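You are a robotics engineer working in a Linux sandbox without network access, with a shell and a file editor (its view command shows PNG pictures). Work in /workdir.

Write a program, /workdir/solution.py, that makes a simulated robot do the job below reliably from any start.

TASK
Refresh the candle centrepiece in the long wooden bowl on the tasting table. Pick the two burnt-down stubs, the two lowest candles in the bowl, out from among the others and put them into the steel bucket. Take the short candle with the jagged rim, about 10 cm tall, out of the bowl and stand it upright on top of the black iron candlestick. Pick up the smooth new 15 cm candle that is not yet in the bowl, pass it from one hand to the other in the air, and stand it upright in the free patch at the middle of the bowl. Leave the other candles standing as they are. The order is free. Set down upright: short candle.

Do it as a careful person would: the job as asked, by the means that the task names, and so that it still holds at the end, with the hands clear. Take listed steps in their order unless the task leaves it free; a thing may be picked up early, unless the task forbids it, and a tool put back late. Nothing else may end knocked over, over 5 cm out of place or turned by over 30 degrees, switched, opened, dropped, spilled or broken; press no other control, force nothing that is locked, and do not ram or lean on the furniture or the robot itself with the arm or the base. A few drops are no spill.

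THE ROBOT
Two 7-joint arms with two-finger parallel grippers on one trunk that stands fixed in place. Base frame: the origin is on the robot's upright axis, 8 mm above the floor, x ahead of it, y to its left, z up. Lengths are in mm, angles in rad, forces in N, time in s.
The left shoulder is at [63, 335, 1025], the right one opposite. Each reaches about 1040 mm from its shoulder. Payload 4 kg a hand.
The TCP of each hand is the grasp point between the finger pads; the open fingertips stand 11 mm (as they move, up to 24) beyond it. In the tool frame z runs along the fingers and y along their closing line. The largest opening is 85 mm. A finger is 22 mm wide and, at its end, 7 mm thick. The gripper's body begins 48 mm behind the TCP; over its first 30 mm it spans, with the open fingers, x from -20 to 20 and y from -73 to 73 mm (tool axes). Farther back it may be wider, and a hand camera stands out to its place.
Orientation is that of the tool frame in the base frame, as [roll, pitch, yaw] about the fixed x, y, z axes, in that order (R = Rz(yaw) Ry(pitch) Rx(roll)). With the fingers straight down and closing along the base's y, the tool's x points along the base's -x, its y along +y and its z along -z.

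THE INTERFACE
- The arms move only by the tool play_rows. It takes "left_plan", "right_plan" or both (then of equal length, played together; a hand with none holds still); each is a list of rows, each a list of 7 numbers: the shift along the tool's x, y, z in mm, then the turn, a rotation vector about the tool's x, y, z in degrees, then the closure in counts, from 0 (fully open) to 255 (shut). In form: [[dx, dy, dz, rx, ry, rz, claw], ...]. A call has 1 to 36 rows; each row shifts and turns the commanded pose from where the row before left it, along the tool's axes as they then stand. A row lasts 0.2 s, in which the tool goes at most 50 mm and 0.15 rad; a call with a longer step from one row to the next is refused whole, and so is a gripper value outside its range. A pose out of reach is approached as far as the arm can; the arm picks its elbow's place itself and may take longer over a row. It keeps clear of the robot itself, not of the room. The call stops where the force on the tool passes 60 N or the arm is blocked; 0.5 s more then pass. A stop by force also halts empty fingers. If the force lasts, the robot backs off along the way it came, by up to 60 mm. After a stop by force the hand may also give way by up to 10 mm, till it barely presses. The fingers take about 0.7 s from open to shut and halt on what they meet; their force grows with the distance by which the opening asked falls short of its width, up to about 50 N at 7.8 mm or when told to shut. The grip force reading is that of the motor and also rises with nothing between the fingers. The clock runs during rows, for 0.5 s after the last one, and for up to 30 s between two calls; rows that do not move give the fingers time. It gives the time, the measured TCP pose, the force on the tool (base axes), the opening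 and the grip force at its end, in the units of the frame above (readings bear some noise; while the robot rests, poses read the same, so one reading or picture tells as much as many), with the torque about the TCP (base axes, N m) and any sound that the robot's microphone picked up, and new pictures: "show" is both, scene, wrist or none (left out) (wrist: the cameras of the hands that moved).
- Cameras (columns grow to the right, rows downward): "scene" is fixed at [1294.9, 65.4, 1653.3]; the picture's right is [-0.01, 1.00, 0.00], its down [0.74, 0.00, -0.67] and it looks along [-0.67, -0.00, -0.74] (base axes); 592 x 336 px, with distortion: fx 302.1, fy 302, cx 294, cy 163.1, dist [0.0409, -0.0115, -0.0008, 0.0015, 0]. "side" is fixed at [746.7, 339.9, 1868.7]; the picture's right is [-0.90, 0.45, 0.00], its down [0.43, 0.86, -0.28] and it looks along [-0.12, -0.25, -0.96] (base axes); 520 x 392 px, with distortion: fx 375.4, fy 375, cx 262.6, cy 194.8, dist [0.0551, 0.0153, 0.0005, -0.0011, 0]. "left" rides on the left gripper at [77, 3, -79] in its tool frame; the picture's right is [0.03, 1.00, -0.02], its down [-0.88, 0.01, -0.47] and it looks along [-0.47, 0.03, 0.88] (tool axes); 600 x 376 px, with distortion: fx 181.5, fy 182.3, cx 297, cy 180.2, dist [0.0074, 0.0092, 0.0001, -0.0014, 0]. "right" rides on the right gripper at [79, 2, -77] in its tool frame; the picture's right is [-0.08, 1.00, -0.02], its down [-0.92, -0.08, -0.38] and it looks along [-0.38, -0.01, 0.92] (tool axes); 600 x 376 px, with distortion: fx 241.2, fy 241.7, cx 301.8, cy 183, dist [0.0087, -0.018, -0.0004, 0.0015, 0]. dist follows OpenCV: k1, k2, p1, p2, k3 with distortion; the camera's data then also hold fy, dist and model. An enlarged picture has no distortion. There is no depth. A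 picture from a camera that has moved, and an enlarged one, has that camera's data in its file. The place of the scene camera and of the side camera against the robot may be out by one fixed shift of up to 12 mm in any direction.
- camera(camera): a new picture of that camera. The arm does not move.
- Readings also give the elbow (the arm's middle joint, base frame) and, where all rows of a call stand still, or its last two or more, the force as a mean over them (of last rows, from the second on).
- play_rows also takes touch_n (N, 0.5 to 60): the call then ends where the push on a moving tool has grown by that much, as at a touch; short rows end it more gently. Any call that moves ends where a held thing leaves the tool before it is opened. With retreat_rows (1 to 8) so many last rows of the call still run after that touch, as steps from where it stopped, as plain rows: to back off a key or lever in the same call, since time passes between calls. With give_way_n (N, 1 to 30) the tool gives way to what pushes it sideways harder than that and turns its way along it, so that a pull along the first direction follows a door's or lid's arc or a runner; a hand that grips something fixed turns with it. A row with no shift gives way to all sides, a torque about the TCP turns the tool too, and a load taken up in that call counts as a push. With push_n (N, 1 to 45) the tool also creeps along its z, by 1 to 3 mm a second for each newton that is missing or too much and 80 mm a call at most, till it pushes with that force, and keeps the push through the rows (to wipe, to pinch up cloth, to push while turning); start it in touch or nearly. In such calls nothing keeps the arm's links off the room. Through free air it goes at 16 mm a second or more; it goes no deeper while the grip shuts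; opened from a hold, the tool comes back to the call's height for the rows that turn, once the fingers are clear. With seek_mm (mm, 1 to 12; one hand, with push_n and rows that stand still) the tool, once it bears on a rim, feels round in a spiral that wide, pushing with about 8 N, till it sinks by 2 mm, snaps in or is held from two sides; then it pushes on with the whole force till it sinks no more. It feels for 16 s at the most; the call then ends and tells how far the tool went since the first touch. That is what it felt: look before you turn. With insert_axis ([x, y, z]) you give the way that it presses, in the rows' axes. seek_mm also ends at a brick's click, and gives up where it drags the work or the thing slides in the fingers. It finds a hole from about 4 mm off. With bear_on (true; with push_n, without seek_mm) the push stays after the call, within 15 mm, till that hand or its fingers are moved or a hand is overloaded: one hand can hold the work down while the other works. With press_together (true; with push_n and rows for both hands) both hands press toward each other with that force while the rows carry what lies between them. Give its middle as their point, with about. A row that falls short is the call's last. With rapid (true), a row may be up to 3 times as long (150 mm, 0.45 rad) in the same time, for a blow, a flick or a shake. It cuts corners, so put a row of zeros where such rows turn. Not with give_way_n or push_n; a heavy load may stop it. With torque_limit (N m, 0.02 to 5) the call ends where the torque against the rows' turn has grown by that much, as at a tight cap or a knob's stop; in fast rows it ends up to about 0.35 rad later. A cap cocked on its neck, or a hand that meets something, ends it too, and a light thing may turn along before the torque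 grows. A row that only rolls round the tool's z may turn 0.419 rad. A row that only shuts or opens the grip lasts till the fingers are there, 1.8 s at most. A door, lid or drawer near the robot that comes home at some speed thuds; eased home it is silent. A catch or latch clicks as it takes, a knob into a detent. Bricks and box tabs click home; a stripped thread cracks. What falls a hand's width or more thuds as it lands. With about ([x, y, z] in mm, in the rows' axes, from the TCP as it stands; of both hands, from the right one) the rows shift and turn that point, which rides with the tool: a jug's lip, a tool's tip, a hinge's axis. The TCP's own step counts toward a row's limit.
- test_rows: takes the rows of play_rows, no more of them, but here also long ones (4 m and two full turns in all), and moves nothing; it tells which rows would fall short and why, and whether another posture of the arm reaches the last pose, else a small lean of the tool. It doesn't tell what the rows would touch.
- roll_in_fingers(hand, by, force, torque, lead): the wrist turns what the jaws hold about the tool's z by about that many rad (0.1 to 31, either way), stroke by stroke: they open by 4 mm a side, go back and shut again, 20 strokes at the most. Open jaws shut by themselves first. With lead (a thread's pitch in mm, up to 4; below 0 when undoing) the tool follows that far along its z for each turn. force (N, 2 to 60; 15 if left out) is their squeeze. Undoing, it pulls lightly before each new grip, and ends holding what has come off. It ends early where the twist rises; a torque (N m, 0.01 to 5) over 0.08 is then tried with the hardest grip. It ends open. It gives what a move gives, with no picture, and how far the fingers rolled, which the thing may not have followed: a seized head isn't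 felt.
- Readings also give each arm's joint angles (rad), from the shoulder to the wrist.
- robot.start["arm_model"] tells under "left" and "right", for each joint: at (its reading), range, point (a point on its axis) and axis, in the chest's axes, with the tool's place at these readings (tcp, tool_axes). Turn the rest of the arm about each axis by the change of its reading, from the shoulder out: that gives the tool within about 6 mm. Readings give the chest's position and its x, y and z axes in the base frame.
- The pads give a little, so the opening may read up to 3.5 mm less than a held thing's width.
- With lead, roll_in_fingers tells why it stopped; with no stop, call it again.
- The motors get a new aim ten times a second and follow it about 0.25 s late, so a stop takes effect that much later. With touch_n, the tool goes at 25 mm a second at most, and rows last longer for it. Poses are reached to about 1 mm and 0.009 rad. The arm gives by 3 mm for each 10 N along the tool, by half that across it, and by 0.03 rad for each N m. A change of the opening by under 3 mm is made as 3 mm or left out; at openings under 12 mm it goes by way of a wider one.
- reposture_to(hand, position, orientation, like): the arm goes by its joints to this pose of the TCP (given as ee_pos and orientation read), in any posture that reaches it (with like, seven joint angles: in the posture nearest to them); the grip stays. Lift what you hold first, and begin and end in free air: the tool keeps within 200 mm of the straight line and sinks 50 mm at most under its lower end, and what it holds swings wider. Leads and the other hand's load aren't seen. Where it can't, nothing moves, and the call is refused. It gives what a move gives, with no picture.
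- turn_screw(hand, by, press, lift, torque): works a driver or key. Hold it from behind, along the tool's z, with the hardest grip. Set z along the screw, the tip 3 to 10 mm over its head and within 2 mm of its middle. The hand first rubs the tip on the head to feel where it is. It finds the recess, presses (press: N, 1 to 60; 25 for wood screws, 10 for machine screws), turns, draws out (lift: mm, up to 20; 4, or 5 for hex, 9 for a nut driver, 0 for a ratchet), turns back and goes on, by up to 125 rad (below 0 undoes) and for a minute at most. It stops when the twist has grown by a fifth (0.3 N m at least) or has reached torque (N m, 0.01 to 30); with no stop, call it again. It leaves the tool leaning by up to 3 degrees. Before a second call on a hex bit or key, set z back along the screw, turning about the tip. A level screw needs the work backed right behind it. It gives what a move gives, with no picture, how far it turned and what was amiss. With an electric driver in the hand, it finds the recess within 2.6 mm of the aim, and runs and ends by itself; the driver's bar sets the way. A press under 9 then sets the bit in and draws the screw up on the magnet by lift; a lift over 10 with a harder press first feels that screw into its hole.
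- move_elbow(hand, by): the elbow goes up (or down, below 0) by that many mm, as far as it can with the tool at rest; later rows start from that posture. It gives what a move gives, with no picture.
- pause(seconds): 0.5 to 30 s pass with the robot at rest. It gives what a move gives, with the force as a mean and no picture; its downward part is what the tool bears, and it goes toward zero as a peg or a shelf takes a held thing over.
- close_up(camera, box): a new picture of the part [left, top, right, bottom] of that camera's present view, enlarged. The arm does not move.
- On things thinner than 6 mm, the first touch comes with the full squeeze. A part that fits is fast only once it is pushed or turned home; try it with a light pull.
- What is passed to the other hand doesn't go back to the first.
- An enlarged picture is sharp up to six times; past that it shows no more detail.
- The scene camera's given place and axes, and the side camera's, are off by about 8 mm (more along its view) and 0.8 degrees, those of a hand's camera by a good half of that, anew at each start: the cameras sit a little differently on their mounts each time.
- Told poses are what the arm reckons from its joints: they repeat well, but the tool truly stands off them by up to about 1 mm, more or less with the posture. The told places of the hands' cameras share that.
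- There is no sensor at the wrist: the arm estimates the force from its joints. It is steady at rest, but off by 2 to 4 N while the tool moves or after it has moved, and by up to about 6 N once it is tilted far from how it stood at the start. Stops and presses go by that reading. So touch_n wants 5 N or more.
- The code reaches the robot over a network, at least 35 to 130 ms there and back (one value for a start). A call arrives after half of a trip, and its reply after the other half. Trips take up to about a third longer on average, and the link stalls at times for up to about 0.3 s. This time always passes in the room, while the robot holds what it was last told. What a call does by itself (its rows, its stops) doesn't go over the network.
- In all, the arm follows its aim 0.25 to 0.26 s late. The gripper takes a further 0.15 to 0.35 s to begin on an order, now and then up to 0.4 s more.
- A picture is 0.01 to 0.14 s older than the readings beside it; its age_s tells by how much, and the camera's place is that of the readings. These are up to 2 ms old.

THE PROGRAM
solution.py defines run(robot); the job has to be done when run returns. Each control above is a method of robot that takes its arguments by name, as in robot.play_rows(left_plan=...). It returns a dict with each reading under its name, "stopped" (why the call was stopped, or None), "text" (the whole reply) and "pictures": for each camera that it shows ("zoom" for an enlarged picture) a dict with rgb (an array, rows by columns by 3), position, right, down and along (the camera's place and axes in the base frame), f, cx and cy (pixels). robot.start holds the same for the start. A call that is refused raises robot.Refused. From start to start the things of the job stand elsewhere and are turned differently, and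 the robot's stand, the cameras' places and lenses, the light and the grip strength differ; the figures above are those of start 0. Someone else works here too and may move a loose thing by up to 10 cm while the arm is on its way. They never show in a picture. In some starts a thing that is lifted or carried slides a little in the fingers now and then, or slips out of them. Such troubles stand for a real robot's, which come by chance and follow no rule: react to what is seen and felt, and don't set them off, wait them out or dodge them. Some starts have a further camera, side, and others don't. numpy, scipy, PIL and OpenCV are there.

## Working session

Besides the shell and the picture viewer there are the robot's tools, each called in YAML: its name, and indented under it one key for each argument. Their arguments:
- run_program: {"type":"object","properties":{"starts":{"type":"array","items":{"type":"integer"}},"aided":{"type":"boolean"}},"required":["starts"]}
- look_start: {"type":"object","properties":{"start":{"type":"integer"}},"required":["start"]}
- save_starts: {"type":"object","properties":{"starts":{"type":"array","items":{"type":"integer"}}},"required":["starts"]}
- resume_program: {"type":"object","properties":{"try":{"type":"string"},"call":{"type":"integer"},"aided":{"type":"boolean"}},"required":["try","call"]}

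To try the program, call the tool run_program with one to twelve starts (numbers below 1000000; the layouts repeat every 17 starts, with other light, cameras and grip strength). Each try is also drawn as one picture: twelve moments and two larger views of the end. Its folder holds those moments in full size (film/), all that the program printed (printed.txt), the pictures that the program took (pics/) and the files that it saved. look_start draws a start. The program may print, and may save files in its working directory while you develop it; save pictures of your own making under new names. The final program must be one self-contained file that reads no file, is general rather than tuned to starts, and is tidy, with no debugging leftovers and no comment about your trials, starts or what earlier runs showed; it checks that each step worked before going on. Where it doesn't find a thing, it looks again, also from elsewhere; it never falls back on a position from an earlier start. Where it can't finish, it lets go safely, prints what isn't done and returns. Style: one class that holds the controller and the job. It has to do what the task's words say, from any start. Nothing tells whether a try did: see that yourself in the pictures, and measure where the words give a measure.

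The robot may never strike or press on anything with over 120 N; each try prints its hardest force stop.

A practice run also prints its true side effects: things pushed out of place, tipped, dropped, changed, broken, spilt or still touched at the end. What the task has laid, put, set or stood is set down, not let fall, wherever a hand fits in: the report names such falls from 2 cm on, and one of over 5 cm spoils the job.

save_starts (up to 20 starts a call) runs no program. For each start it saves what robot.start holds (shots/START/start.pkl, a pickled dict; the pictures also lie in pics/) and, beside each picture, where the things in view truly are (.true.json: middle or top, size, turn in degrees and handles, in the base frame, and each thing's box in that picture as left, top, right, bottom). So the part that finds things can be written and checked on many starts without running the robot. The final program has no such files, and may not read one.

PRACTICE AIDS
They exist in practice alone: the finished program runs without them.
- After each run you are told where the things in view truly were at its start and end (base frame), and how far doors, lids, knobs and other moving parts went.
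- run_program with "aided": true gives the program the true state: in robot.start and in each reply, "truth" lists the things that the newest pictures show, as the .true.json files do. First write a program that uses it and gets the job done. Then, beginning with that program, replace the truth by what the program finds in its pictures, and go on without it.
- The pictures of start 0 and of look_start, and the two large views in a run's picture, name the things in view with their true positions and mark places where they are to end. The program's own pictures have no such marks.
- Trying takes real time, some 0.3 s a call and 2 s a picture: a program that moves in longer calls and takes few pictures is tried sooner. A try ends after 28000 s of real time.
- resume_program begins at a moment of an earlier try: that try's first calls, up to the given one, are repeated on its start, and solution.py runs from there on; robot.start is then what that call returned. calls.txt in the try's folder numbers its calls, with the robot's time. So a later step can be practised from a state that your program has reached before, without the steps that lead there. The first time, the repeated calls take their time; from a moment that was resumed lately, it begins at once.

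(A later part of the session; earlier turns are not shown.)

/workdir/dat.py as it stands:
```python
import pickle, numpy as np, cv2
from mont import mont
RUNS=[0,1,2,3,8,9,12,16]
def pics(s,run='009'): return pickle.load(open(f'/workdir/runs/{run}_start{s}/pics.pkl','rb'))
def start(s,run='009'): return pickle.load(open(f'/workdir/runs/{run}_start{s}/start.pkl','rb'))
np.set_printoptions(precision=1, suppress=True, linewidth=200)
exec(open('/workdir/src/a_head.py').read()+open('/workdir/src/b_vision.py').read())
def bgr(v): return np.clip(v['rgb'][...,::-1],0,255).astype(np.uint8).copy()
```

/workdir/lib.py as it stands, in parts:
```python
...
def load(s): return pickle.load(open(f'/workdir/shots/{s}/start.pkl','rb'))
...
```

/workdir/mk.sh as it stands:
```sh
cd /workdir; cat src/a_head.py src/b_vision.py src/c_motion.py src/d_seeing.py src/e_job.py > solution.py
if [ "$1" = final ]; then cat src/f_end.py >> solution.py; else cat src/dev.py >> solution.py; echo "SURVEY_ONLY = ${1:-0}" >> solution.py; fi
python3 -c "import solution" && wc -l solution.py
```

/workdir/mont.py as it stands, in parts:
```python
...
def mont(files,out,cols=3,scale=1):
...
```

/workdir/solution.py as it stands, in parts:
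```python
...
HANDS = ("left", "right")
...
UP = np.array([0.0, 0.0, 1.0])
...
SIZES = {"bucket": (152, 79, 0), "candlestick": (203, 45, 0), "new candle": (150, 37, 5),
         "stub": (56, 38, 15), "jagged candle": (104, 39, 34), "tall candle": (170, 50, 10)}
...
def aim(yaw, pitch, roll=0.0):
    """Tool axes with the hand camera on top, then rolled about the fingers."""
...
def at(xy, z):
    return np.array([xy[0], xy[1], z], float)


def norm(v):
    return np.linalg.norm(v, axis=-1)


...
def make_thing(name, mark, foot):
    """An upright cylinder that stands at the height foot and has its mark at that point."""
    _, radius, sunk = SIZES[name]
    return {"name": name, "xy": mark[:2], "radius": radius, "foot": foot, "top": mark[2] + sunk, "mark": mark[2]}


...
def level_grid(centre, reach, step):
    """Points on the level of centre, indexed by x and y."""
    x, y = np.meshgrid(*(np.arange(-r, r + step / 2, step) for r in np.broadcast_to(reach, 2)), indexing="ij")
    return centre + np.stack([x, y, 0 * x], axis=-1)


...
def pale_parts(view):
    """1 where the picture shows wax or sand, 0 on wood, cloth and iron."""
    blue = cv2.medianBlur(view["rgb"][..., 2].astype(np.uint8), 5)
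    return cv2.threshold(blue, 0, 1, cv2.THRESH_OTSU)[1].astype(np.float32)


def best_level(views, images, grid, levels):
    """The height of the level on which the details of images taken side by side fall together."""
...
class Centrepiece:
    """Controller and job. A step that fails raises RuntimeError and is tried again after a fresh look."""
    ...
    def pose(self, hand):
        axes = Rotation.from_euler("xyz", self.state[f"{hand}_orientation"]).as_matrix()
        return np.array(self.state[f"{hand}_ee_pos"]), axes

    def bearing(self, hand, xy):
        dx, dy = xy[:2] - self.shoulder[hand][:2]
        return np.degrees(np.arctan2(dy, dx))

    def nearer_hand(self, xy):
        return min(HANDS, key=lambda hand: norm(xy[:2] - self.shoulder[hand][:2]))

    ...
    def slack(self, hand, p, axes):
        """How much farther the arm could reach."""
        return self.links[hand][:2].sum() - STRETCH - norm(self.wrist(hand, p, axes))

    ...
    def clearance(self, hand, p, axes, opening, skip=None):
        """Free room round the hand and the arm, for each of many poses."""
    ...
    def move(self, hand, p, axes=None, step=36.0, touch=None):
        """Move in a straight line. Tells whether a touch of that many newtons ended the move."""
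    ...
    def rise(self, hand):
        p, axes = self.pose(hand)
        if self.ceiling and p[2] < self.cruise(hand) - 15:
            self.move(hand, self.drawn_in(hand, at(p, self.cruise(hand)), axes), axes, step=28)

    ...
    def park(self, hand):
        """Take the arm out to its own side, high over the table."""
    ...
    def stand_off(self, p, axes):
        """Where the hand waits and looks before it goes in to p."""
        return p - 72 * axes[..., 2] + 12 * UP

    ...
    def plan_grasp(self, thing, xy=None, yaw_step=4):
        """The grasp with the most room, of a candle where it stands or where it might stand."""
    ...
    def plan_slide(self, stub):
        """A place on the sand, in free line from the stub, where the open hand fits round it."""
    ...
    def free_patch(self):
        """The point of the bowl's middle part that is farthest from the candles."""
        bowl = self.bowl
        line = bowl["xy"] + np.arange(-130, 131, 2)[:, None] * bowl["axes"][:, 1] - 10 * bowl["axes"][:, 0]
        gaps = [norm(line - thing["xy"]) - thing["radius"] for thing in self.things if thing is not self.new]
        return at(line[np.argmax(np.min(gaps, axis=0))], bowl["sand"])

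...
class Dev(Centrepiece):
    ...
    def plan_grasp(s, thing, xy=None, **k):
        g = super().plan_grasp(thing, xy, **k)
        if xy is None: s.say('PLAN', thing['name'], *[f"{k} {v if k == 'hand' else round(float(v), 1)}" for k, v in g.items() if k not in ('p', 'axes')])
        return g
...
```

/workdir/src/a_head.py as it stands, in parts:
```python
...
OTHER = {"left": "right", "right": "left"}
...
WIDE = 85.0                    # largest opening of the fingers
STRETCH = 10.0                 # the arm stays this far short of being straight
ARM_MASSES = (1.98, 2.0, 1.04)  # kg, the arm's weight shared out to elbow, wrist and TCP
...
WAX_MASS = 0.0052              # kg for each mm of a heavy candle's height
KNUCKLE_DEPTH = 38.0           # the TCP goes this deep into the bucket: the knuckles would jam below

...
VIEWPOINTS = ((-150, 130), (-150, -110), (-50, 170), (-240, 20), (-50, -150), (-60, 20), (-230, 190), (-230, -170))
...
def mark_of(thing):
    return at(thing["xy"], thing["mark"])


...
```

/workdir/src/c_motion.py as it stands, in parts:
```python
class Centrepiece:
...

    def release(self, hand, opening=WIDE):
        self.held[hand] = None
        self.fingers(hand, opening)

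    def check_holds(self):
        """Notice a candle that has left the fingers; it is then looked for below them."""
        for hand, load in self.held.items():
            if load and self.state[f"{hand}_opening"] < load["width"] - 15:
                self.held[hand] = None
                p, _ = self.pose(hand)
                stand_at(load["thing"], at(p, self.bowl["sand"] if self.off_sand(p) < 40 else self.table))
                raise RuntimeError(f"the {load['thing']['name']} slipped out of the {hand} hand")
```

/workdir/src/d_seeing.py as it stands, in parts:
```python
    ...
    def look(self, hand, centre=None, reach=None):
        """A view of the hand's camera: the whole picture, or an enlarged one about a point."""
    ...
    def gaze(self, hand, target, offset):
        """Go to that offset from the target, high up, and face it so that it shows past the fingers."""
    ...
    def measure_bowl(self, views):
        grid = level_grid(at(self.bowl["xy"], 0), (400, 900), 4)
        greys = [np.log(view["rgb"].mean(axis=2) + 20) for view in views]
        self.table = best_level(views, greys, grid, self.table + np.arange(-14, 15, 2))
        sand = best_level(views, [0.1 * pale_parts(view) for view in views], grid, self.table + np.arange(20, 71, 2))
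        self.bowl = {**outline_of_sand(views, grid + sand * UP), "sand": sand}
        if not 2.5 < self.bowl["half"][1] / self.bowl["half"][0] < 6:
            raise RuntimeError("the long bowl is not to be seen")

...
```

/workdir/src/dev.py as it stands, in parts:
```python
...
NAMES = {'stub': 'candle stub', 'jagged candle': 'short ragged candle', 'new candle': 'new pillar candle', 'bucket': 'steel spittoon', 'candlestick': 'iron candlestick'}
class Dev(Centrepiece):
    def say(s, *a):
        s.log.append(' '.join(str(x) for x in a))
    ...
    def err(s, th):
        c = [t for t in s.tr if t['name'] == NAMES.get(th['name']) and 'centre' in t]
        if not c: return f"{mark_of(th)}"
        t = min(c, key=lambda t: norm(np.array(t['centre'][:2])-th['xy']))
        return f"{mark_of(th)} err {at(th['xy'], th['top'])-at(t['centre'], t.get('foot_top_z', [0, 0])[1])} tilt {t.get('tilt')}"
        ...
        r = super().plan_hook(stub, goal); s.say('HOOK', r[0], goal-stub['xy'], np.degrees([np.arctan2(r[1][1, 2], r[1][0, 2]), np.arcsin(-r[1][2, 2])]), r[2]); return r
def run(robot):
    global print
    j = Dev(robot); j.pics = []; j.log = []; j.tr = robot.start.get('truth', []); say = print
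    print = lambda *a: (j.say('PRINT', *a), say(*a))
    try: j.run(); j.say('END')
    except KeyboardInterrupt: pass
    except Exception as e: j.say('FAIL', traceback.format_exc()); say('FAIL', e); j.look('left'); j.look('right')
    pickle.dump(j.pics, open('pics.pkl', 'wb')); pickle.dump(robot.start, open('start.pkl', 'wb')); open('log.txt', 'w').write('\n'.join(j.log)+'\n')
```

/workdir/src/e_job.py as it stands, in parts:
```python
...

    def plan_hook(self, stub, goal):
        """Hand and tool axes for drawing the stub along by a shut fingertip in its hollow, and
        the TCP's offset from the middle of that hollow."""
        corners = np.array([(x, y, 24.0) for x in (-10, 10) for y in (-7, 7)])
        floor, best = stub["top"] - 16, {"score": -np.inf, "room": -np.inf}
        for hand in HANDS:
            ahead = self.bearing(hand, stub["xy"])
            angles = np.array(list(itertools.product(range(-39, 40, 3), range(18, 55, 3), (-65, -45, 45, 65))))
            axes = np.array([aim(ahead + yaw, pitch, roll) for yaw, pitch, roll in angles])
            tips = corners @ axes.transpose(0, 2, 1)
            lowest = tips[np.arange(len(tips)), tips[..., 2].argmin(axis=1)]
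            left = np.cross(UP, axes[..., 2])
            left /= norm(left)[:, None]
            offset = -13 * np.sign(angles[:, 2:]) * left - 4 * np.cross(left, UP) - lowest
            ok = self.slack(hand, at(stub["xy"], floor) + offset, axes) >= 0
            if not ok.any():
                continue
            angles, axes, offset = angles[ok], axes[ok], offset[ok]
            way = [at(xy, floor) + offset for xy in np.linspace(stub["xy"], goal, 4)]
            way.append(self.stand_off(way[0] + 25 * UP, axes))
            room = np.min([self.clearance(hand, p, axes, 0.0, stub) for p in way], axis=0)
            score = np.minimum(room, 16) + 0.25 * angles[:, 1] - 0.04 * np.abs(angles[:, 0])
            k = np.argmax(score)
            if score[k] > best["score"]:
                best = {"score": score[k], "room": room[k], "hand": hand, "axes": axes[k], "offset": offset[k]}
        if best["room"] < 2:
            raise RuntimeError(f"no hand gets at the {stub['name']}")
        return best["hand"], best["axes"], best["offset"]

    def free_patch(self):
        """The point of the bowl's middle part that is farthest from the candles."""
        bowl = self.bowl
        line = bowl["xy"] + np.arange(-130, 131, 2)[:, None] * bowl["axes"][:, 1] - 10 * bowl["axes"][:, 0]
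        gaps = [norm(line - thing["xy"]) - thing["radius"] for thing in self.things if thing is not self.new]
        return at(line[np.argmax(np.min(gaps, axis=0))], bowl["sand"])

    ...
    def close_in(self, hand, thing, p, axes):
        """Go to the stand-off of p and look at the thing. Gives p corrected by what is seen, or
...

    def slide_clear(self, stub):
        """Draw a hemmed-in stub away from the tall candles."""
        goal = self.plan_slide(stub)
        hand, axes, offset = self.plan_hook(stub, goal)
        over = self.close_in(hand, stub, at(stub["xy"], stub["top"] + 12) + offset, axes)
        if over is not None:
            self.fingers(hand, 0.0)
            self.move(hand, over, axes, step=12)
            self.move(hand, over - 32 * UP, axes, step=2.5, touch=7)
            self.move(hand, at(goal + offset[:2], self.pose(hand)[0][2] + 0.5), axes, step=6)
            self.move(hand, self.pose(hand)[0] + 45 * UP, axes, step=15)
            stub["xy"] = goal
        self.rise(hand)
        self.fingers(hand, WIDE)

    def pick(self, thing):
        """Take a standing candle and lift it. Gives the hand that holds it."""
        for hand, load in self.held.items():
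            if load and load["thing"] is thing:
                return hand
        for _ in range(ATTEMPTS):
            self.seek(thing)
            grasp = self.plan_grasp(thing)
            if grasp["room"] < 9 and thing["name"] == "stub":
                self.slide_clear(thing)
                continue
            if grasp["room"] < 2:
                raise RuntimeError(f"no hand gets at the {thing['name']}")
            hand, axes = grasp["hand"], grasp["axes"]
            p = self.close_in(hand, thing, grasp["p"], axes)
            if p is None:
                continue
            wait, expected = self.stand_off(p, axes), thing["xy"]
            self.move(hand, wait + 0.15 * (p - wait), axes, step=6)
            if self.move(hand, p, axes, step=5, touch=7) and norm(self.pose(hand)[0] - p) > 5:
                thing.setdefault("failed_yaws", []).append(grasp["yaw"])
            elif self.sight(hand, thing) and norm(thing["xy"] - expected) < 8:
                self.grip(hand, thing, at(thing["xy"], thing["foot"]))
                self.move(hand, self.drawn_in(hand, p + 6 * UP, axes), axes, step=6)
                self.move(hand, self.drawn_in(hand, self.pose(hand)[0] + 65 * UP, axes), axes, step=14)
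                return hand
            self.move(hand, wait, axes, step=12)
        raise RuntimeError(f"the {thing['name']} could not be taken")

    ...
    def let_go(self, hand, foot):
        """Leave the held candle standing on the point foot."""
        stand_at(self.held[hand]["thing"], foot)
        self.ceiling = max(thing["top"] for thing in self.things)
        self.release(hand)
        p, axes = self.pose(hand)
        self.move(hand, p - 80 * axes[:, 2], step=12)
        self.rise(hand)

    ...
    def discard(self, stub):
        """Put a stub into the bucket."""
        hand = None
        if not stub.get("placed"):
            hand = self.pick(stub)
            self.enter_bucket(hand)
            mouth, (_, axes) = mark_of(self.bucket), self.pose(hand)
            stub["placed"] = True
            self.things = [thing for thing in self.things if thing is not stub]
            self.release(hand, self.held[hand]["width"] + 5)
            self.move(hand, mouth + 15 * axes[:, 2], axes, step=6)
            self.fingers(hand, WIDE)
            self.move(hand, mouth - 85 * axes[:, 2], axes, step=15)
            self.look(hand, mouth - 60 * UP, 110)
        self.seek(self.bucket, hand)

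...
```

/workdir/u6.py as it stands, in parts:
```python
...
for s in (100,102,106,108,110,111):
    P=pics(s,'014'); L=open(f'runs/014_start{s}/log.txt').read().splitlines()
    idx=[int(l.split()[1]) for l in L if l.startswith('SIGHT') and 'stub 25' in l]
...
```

View /workdir/v/a.png

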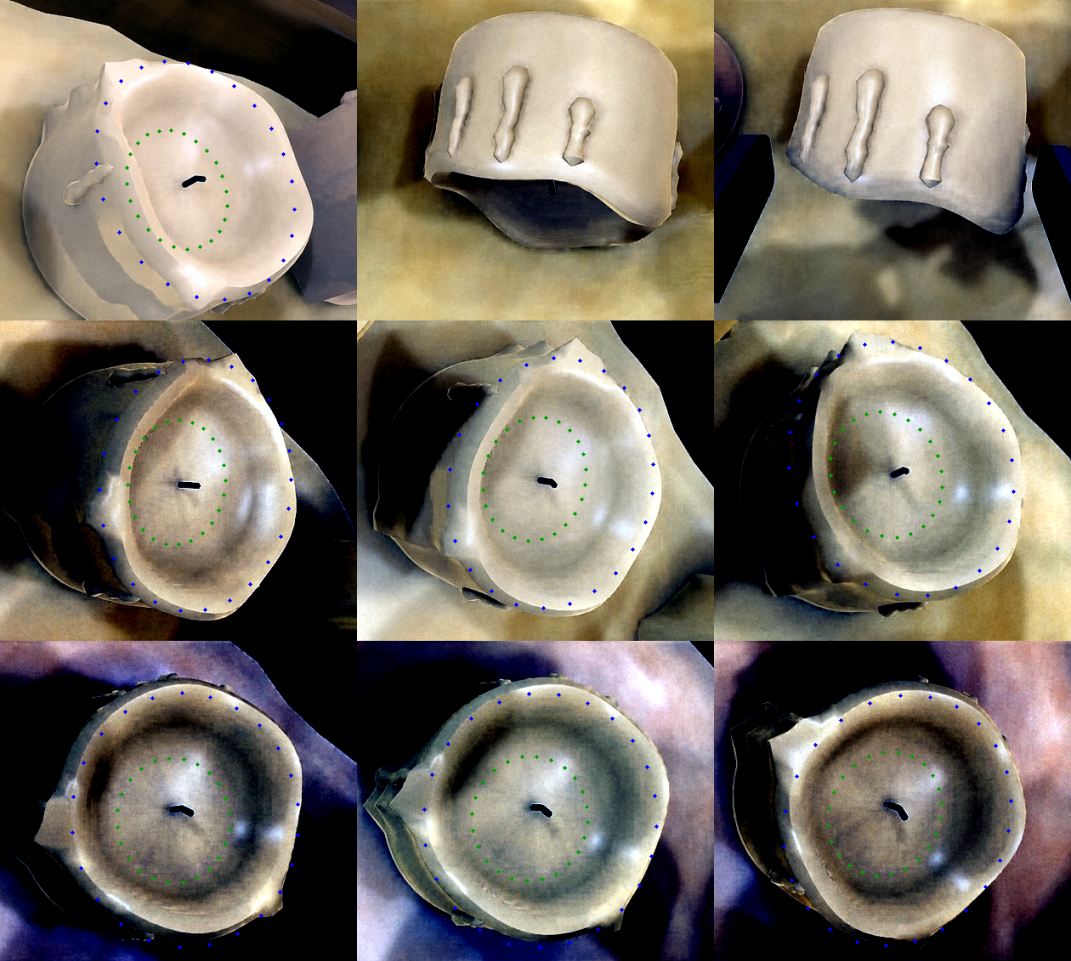

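```bash
cd /workdir && cat > lay.py <<'EOF'
import pickle,glob,json,re,numpy as np,types
np.set_printoptions(precision=1, suppress=True, linewidth=200)
# tall candles in the patch frame (x ahead, y left), heights above the sand
TALL=[(59,-396,122),(-11,-184,128),(-40,-328,143),(-34,150,165),(93,140,186),(52,-119,188)]
def truth(s):
    T={}
    for f in glob.glob(f'/workdir/shots/{s}/pics/*.true.json'):
        d=json.load(open(f)); d=d if isinstance(d,list) else d.get('things',d)
        for t in d: T[(t['name'],tuple(t['size']))]=t
    return list(T.values())
def fill(j,T,S):
    g=lambda n:[t for t in T if n in t['name']]
    m=g('middle')[0]; a=np.radians(m['yaw']-180); R=np.array([[np.cos(a),-np.sin(a)],[np.sin(a),np.cos(a)]]); sand=m['top'][2]
    j.table=sand-45; j.bowl={'xy':np.array(m['top'][:2])-40*R[:,1],'axes':R,'half':np.array([125.,465]),'sand':sand}
    mk=lambda n,t:S.make_thing(n,S.at(t['centre'],t['foot_top_z'][1]-S.SIZES[n][2]),t['foot_top_z'][0])
    j.stubs=[mk('stub',t) for t in sorted(g('stub'),key=lambda t:t['size'][2])]
    j.jagged,j.new,j.bucket,j.stick=(mk(n,g(k)[0]) for n,k in (('jagged candle','ragged'),('new candle','new'),('bucket','spittoon'),('candlestick','iron')))
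    j.things=j.stubs+[j.jagged]+[S.make_thing('tall candle',S.at(m['top'][:2]+R@[x,y],sand+h-10),sand) for x,y,h in TALL]+[j.bucket,j.stick,j.new]
    j.ceiling=max(t['top'] for t in j.things); j.taker=j.nearer_hand(j.free_patch())
def job(s,S):
    j=S.Centrepiece(types.SimpleNamespace(start=pickle.load(open(f'/workdir/shots/{s}/start.pkl','rb')))); fill(j,truth(s),S); return j
EOF
cat > u9.py <<'EOF'
from lay import *
import solution as S
from solution import *
def plan_pinch(self, stub, goal, rolls):
    out={}
    for hand in HANDS:
        ahead = self.bearing(hand, stub["xy"])
        angles = np.array(list(itertools.product(range(-39, 40, 3), range(21, 61, 3), rolls)))
        axes = np.array([aim(ahead + yaw, pitch, roll) for yaw, pitch, roll in angles])
        outward = np.sign(angles[:, 2:]) * axes[..., 1] * [1, 1, 0]
        offset = 31 * outward / norm(outward)[:, None] - axes @ [-11, 0, 21]
        floor=stub['top']-17
        ok = self.slack(hand, at(stub["xy"], floor) + offset, axes) >= 0
        if not ok.any(): continue
        angles, axes, offset = angles[ok], axes[ok], offset[ok]
        way = [at(xy, floor) + offset for xy in np.linspace(stub["xy"], goal, 4)]
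        way.append(self.stand_off(way[0] + 25 * UP, axes))
        room = np.min([self.clearance(hand, p, axes, 24.0, stub) for p in way], axis=0)
        score = np.minimum(room, 14) + 0.25 * angles[:, 1] - 0.04 * np.abs(angles[:, 0])-0.2*np.abs(np.abs(angles[:,2])-20)
        k = np.argmax(score); out[hand[0]]=(round(score[k]),round(room[k]),angles[k].tolist())
    return out
for s in range(17):
    j=job(s,S); A,B=j.stubs; gB=j.plan_grasp(B); j.things=[t for t in j.things if t is not B]
    g=j.plan_grasp(A); goal=j.plan_slide(A)
    print(s,A['xy'],'B',round(gB['room']),'A',np.round(g['room']),(goal-A['xy']).round(),plan_pinch(j,A,goal,(-35,-20,-5,5,20,35)))
EOF
python3 u9.py
```

```text
0 [972.  42.] B 33 A 0.0 [-80.  67.] {'l': (25, 15, [3, 45, -20]), 'r': (4, -2, [-9, 36, -35])}
1 [1007.  -63.] B 17 A -22.0 [-93.  49.] {'l': (15, 9, [-12, 24, 20]), 'r': (19, 13, [-9, 36, -35])}
2 [987. 112.] B 25 A -3.0 [-93.  49.] {'l': (25, 14, [12, 45, -20]), 'r': (-10, -13, [0, 24, -35])}
3 [1013.  -60.] B 23 A -35.0 [-101.   29.] {'l': (7, 2, [-12, 21, 20]), 'r': (12, 6, [-6, 36, -35])}
4 [982. -57.] B 22 A -13.0 [-93.  49.] {'l': (15, 7, [15, 33, -20]), 'r': (12, 7, [-18, 36, -35])}
5 [1007.   55.] B 31 A -3.0 [-101.   29.] {'l': (22, 13, [15, 36, -20]), 'r': (0, -3, [-3, 24, -35])}
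6 [ 976. -134.] B 18 A -7.0 [-101.   29.] {'l': (10, 4, [-9, 24, 20]), 'r': (25, 16, [-12, 45, -20])}
7 [990.  17.] B 16 A -5.0 [-101.   29.] {'l': (22, 14, [-15, 33, 20]), 'r': (20, 14, [-3, 36, -35])}
8 [1004.  282.] B 22 A -8.0 [-101.   29.] {'l': (23, 19, [3, 48, -35])}
9 [1002. -351.] B 18 A -3.0 [-101.   29.] {'r': (26, 17, [6, 48, -20])}
10 [ 978. -183.] B 23 A -16.0 [-93.  49.] {'r': (23, 13, [-21, 42, -20])}
11 [976. 122.] B 24 A -3.0 [-101.   29.] {'l': (24, 14, [21, 45, -20]), 'r': (5, 2, [-3, 24, -35])}
12 [ 990. -196.] B 13 A -19.0 [-93.  49.] {'r': (22, 15, [-15, 45, -35])}
13 [976.  60.] B 17 A -8.0 [-93.  49.] {'l': (22, 15, [12, 45, -35]), 'r': (-5, -9, [-9, 30, -35])}
14 [953. 130.] B 39 A 3.0 [-93.  49.] {'l': (27, 14, [6, 54, -20]), 'r': (-2, -6, [-3, 30, -35])}
15 [ 978. -121.] B 20 A -12.0 [-101.   29.] {'l': (14, 8, [-12, 24, 20]), 'r': (24, 15, [-15, 42, -20])}
16 [1003. -228.] B 22 A -6.0 [-93.  49.] {'r': (25, 14, [-3, 45, -20])}
```

```bash
cd /workdir && cat > ed.py <<'EOF'
class Ed:
    def __init__(s,p): s.p='/workdir/src/'+p; s.s=open(s.p).read()
    def __enter__(s): return s
    def __exit__(s,e,*a):
        if e is None: open(s.p,'w').write(s.s)
    def rep(s,a,b):
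        assert s.s.count(a)==1,(a,s.s.count(a)); s.s=s.s.replace(a,b)
    def span(s,a,b,new):
        i=s.s.index(a); j=s.s.index(b,i+len(a)); s.s=s.s[:i]+new+s.s[j:]
EOF
python3 - <<'EOF'
from ed import Ed
with Ed('a_head.py') as e:
    e.rep("STRETCH = 10.0 ","NARROW = 28.0                  # opening with which they go over a stub's rim\nSTRETCH = 10.0 ")
with Ed('e_job.py') as e:
    e.span('    def plan_hook(','    def free_patch(','''    def plan_pinch(self, stub, goal):
        """Hand and tool axes for drawing the stub along by its rim, with the upper finger in its
        hollow, and the TCP's offset from the middle of the stub's top."""
        best = {"score": -np.inf, "room": -np.inf}
        for hand in HANDS:
            ahead = self.bearing(hand, stub["xy"])
            angles = np.array(list(itertools.product(range(-39, 40, 3), range(24, 61, 3), (-35, -20, 20, 35))))
            axes = np.array([aim(ahead + yaw, pitch, roll) for yaw, pitch, roll in angles])
            outward = np.sign(angles[:, 2:]) * axes[..., 1] * [1, 1, 0]
            offset = (stub["radius"] - 7) * outward / norm(outward)[:, None] - 18 * UP - axes @ [-11, 0, 22]
            ok = self.slack(hand, at(stub["xy"], stub["top"]) + offset, axes) >= 0
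            if not ok.any():
                continue
            angles, axes, offset = angles[ok], axes[ok], offset[ok]
            way = [(at(xy, stub["top"]) + offset, NARROW) for xy in np.linspace(stub["xy"], goal, 4)]
            way.append((self.stand_off(way[0][0] + 30 * UP, axes), WIDE))
            room = np.min([self.clearance(hand, p, axes, opening, stub) for p, opening in way], axis=0)
            score = np.minimum(room, 12) + np.abs(angles) @ [-0.04, 0.3, -0.15]
            k = np.argmax(score)
            if score[k] > best["score"]:
                best = {"score": score[k], "room": room[k], "hand": hand, "axes": axes[k], "offset": offset[k]}
        if best["room"] < 0:
            raise RuntimeError("no hand gets at the stub")
        return best["hand"], best["axes"], best["offset"]

''')
    e.span('    def slide_clear(','    def pick(','''    def slide_clear(self, stub):
        """Draw a hemmed-in stub away from the tall candles."""
        goal = self.plan_slide(stub)
        hand, axes, offset = self.plan_pinch(stub, goal)
        over = self.close_in(hand, stub, at(stub["xy"], stub["top"] + 30) + offset, axes)
        if over is not None:
            self.fingers(hand, NARROW)
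            self.move(hand, over, axes, step=12)
            if self.move(hand, over - 30 * UP, axes, step=2.5, touch=7):
                self.move(hand, self.pose(hand)[0] + 2 * UP, axes, step=2)
            if 2 < self.fingers(hand, 0.0) < NARROW - 6:
                self.move(hand, at(goal + offset[:2], self.pose(hand)[0][2] + 3), axes, step=6)
                stub["xy"] = goal
            self.fingers(hand, NARROW)
            self.move(hand, self.pose(hand)[0] + 45 * UP, axes, step=10)
        self.rise(hand)
        self.fingers(hand, WIDE)

''')
with Ed('dev.py') as e:
    e.span('    def plan_hook(','def run(robot)','''    def plan_pinch(s, stub, goal):
        r = super().plan_pinch(stub, goal); s.say('HOOK', r[0], goal-stub['xy'], np.degrees([np.arctan2(r[1][1, 2], r[1][0, 2]), np.arcsin(-r[1][2, 2]), np.arcsin(r[1][2, 1])]), r[2]); return r
''')
with Ed('d_seeing.py') as e:
    e.rep('''        sand = best_level(views, [0.1 * pale_parts(view) for view in views], grid, self.table + np.arange(20, 71, 2))
''','''        grid = level_grid(at(self.bowl["xy"], 0), np.abs(self.bowl["axes"]) @ self.bowl["half"] + 30, 4)
        pale = [0.1 * pale_parts(view) for view in views]
        sand = best_level(views, pale, grid, self.table + np.arange(24, 67, 2))
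''')
EOF
cat > src/fast.py <<'EOF'

import sys; sys.path.insert(0, '/workdir')
TALL=[(59,-396,122),(-11,-184,128),(-40,-328,143),(-34,150,165),(93,140,186),(52,-119,188)]
Slow = Dev
class Dev(Slow):
    def survey(j):
        T=j.tr; g=lambda n:[t for t in T if n in t['name']]
        m=g('middle')[0]; a=np.radians(m['yaw']-180); R=np.array([[np.cos(a),-np.sin(a)],[np.sin(a),np.cos(a)]]); sand=m['top'][2]
        j.table=sand-45; j.bowl={'xy':np.array(m['top'][:2])-40*R[:,1],'axes':R,'half':np.array([125.,465]),'sand':sand}
        mk=lambda n,t:make_thing(n,at(t['centre'],t['foot_top_z'][1]-SIZES[n][2]),t['foot_top_z'][0])
        j.stubs=[mk('stub',t) for t in sorted(g('stub'),key=lambda t:t['size'][2])]
        j.jagged,j.new,j.bucket,j.stick=(mk(n,g(k)[0]) for n,k in (('jagged candle','ragged'),('new candle','new'),('bucket','spittoon'),('candlestick','iron')))
        j.things=j.stubs+[j.jagged]+[make_thing('tall candle',at(m['top'][:2]+R@[x,y],sand+h-10),sand) for x,y,h in TALL]+[j.bucket,j.stick,j.new]
        j.ceiling=max(t['top'] for t in j.things); j.taker=j.nearer_hand(j.free_patch())
        j.rng=np.random.default_rng(int(j.robot.start['pictures']['left']['rgb'].sum()))
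        for h in HANDS: j.park(h)
    def fix(s, th):
        c = [t for t in s.tr if t['name'] == NAMES.get(th['name']) and 'centre' in t]
        t = min(c, key=lambda t: norm(np.array(t['centre'][:2])-th['xy']), default=None)
        if t is None or norm(t['centre'][:2]-th['xy'])>150 or t['tilt']>10: return False
        e=s.rng.normal(0,1.6,3); th.update(xy=t['centre'][:2]+e[:2], top=t['foot_top_z'][1]+e[2], mark=t['foot_top_z'][1]+e[2]-SIZES[th['name']][2]); return True
    def sight(s, hand, thing, reach=25):
        if reach>50: return True
        s.look(hand, mark_of(thing), 60); return s.fix(thing)
    def seek(s, thing, hand=None, **k):
        hand=hand or s.nearer_hand(thing['xy']); s.park(OTHER[hand]); s.gaze(hand, mark_of(thing), VIEWPOINTS[0]); s.look(hand)
        ok=s.fix(thing); s.say('SEEK', len(s.pics)-1, 1, thing['name'], s.err(thing))
        if not ok: raise ValueError('lost')
    def fingers(s, hand, opening):
        if opening==NARROW and s.asked[hand]==0: p,R=s.pose(hand); s.look(hand,p+20*R[:,2],60); s.say('DRAGGED',len(s.pics)-1,[(t['tilt'],t['yaw']) for t in s.tr if 'stub' in t['name'] and t['centre'][0]>750])
        return super().fingers(hand, opening)
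    def renew(s): raise KeyboardInterrupt
EOF
cat > u7.py <<'EOF'
from dat import *
import glob,re,sys
for d in sorted(glob.glob(sys.argv[1])):
    run,s=re.findall(r'\d+',d); S=start(s,run); L=open(d+'/log.txt').read().splitlines()
    vec=lambda l:[np.array(a.replace(',',' ').split(),float) for a in re.findall(r'\[([-\d\., ]*)\]',l)]
    op=lambda m:float(m.split(' o ')[1].split()[0])
    for i,l in enumerate(L):
        if l.startswith('HOOK'):
            way,ang,off=vec(l); a=[vec(m) for m in L[:i] if m.startswith('SEEK')][-1]; a=a[0]-(a[1] if len(a)>1 else 0)
            j=next(k for k in range(i,len(L)) if L[k].startswith('SEEK')); b=vec(L[j]); b=b[0]-(b[1] if len(b)>1 else 0)
            pl=[m for m in L[i:j] if m.startswith('play') and op(m)<35]
            print(s,int(s)%17,l.split()[1][0],ang.round(),'way',way.round(),'miss',((b-a)[:2]-way).round(),'open',[op(m) for m in pl if op(m)<22],'F',[vec(m)[1].round().tolist() for m in pl if op(m)<22],'STOP' if any('STOP' in m for m in pl) else '',*[m[7:] for m in L[i:j] if m.startswith('DRAG')])
EOF
sh mk.sh 0 && cat src/fast.py >> solution.py && python3 - <<'EOF'
from lay import *
import solution as S
for s in range(17):
    j=job(s,S); A,B=j.stubs; j.things=[t for t in j.things if t is not B]
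    try: h,R,o=j.plan_pinch(A,j.plan_slide(A)); print(s,h[0],np.degrees([np.arctan2(R[1, 2], R[0, 2]), np.arcsin(-R[2, 2]), np.arcsin(R[2, 1])]).round(),end='; ')
    except RuntimeError as e: print(s,e)
EOF
```

```text
1107 solution.py
0 l [-15.  45.  14.]; 1 r [ 7. 36. 28.]; 2 l [-1. 45. 14.]; 3 r [10. 36. 28.]; 4 l [-11.  36.  28.]; 5 l [-1. 36. 16.]; 6 r [ 3. 45. 14.]; 7 l [-34.  36. -16.]; 8 l [-3. 48. 23.]; 9 r [ 2. 48. 13.]; 10 r [-12.  42.  15.]; 11 l [ 8. 48. 13.]; 12 r [-1. 48. 23.]; 13 l [-7. 45. 24.]; 14 l [-7. 54. 12.]; 15 r [ 4. 45. 14.]; 16 r [ 3. 45. 14.]; 
```

```bash
cd /workdir && sed -n '/SIGHT 62 bucket/,/SEEK 64/p' runs/014_start109/log.txt | sed 's/ q \[[^]]*\] [0-9]* / /' | cut -c1-160; sed -n '/SIGHT 37 bucket/,/SEEK 39/p' runs/014_start109/log.txt | sed 's/ q \[[^]]*\] [0-9]* / /' | cut -c1-160 | head -8; python3 - <<'EOF'
from dat import *
ims=[]
for s in (109,101,103,110):
    P=pics(s,'014'); idx=[i for i,v in enumerate(P) if v['tag'].endswith('discard/look')]
    ims+=[bgr(P[idx[0]]),bgr(P[idx[1]-1]),bgr(P[idx[1]])]
mont(ims,'v/a.png',3,0.62)
EOF
```

```text
SIGHT 62 bucket 25 [600.6 317.  919.4] err [-0.4 -0.  -2.6] tilt 0
play l 351.1 [599.6, 316.8, 994.9] o 78.5 F [-0.9, 0.7, -0.2]   
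play l 356.4 [600.9, 316.9, 881.7] o 78.5 F [-2.2, -0.5, 0.8] T  
play l 362.3 [600.9, 316.9, 881.4] o 78.5 F [-1.5, -0.9, 0.8]   
play l 363.9 [601.3, 316.7, 903.3] o 78.5 F [-1.8, -0.6, -5.3]   
play l 369.8 [601.3, 316.8, 903.1] o 78.5 F [-1.8, -0.7, -5.3]   
play l 372.8 [599.0, 316.3, 1004.1] o 78.5 F [0.7, 0.0, -4.9]   
play l 375.2 [599.4, 316.5, 1101.2] o 78.5 F [-0.7, -0.6, -5.3]   
play l 378.2 [449.4, 446.9, 1104.8] o 85.3 F [-0.2, -1.5, 0.4]   [('SOUND', 'thud, thud')]
play l 381.3 [451.2, 206.9, 1101.1] o 85.3 F [-1.3, -1.2, 0.6]   
SEEK 64 2 bucket [584.9 375.1 919.4] err [ 0.9  1.1 -2.6] tilt 0
SIGHT 37 bucket 25 [601.3 317.  919.4] err [-0.7  1.  -2.6] tilt 0
play l 128.1 [599.7, 316.7, 994.6] o 73.4 F [-1.0, -0.5, -0.4]   
play l 133.4 [601.3, 316.7, 882.2] o 73.4 F [-1.0, 0.5, -0.7] T  
play l 134.8 [601.3, 316.7, 882.3] o 77.9 F [-1.5, -0.4, 1.3]   
play l 136.3 [601.4, 316.6, 904.7] o 77.9 F [-0.2, -0.8, 0.9]   
play l 137.7 [601.4, 316.6, 904.7] o 85.3 F [-0.3, -0.7, 0.9]   
play l 140.6 [600.2, 317.3, 1004.5] o 85.3 F [-1.1, -0.5, 0.9]   
play l 143.0 [599.9, 317.4, 1101.2] o 85.3 F [0.9, 0.3, 1.2]   Traceback (most recent call last):
  File "<stdin>", line 5, in <module>
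IndexError: list index out of range
```

View /workdir/v/a.png

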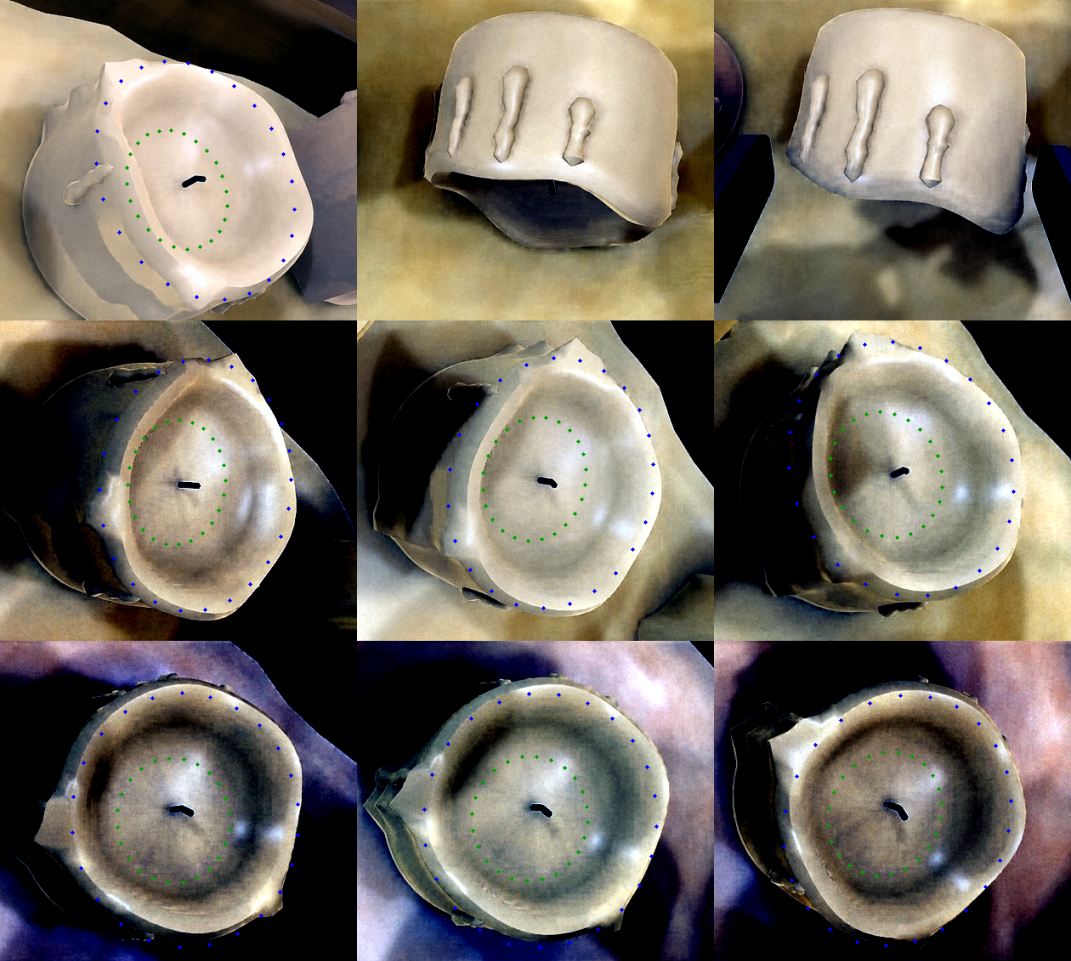

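```bash
cd /workdir && python3 - <<'EOF'
from ed import Ed
with Ed('a_head.py') as e:
    e.rep("KNUCKLE_DEPTH = 38.0 ","KNUCKLE_DEPTH = 28.0 ")
with Ed('c_motion.py') as e:
    e.span('    def release(','    def check_holds(','''    def release(self, hand):
        """Open the fingers. If they bear on something from inside, they ease off it."""
        self.held[hand] = None
        opening = self.fingers(hand, WIDE)
        if opening < WIDE - 1.5:
            self.fingers(hand, opening - 5)

''')
with Ed('e_job.py') as e:
    e.rep('''            self.release(hand, self.held[hand]["width"] + 5)
            self.move(hand, mouth + 15 * axes[:, 2], axes, step=6)
''','''            self.release(hand)
            self.move(hand, mouth + 10 * axes[:, 2], axes, step=6)
''')
EOF
sh mk.sh 0 && cat src/fast.py >> solution.py; python3 - <<'EOF'
from dat import *
ims=[]
for s in (109,101,103,110):
    P=pics(s,'014'); idx=[i for i,v in enumerate(P) if v['reach']==110]
    ims+=[bgr(P[idx[0]]),bgr(P[idx[1]-1]),bgr(P[idx[1]])]
mont(ims,'v/a.png',3,0.6)
EOF
```

```text
1110 solution.py
```

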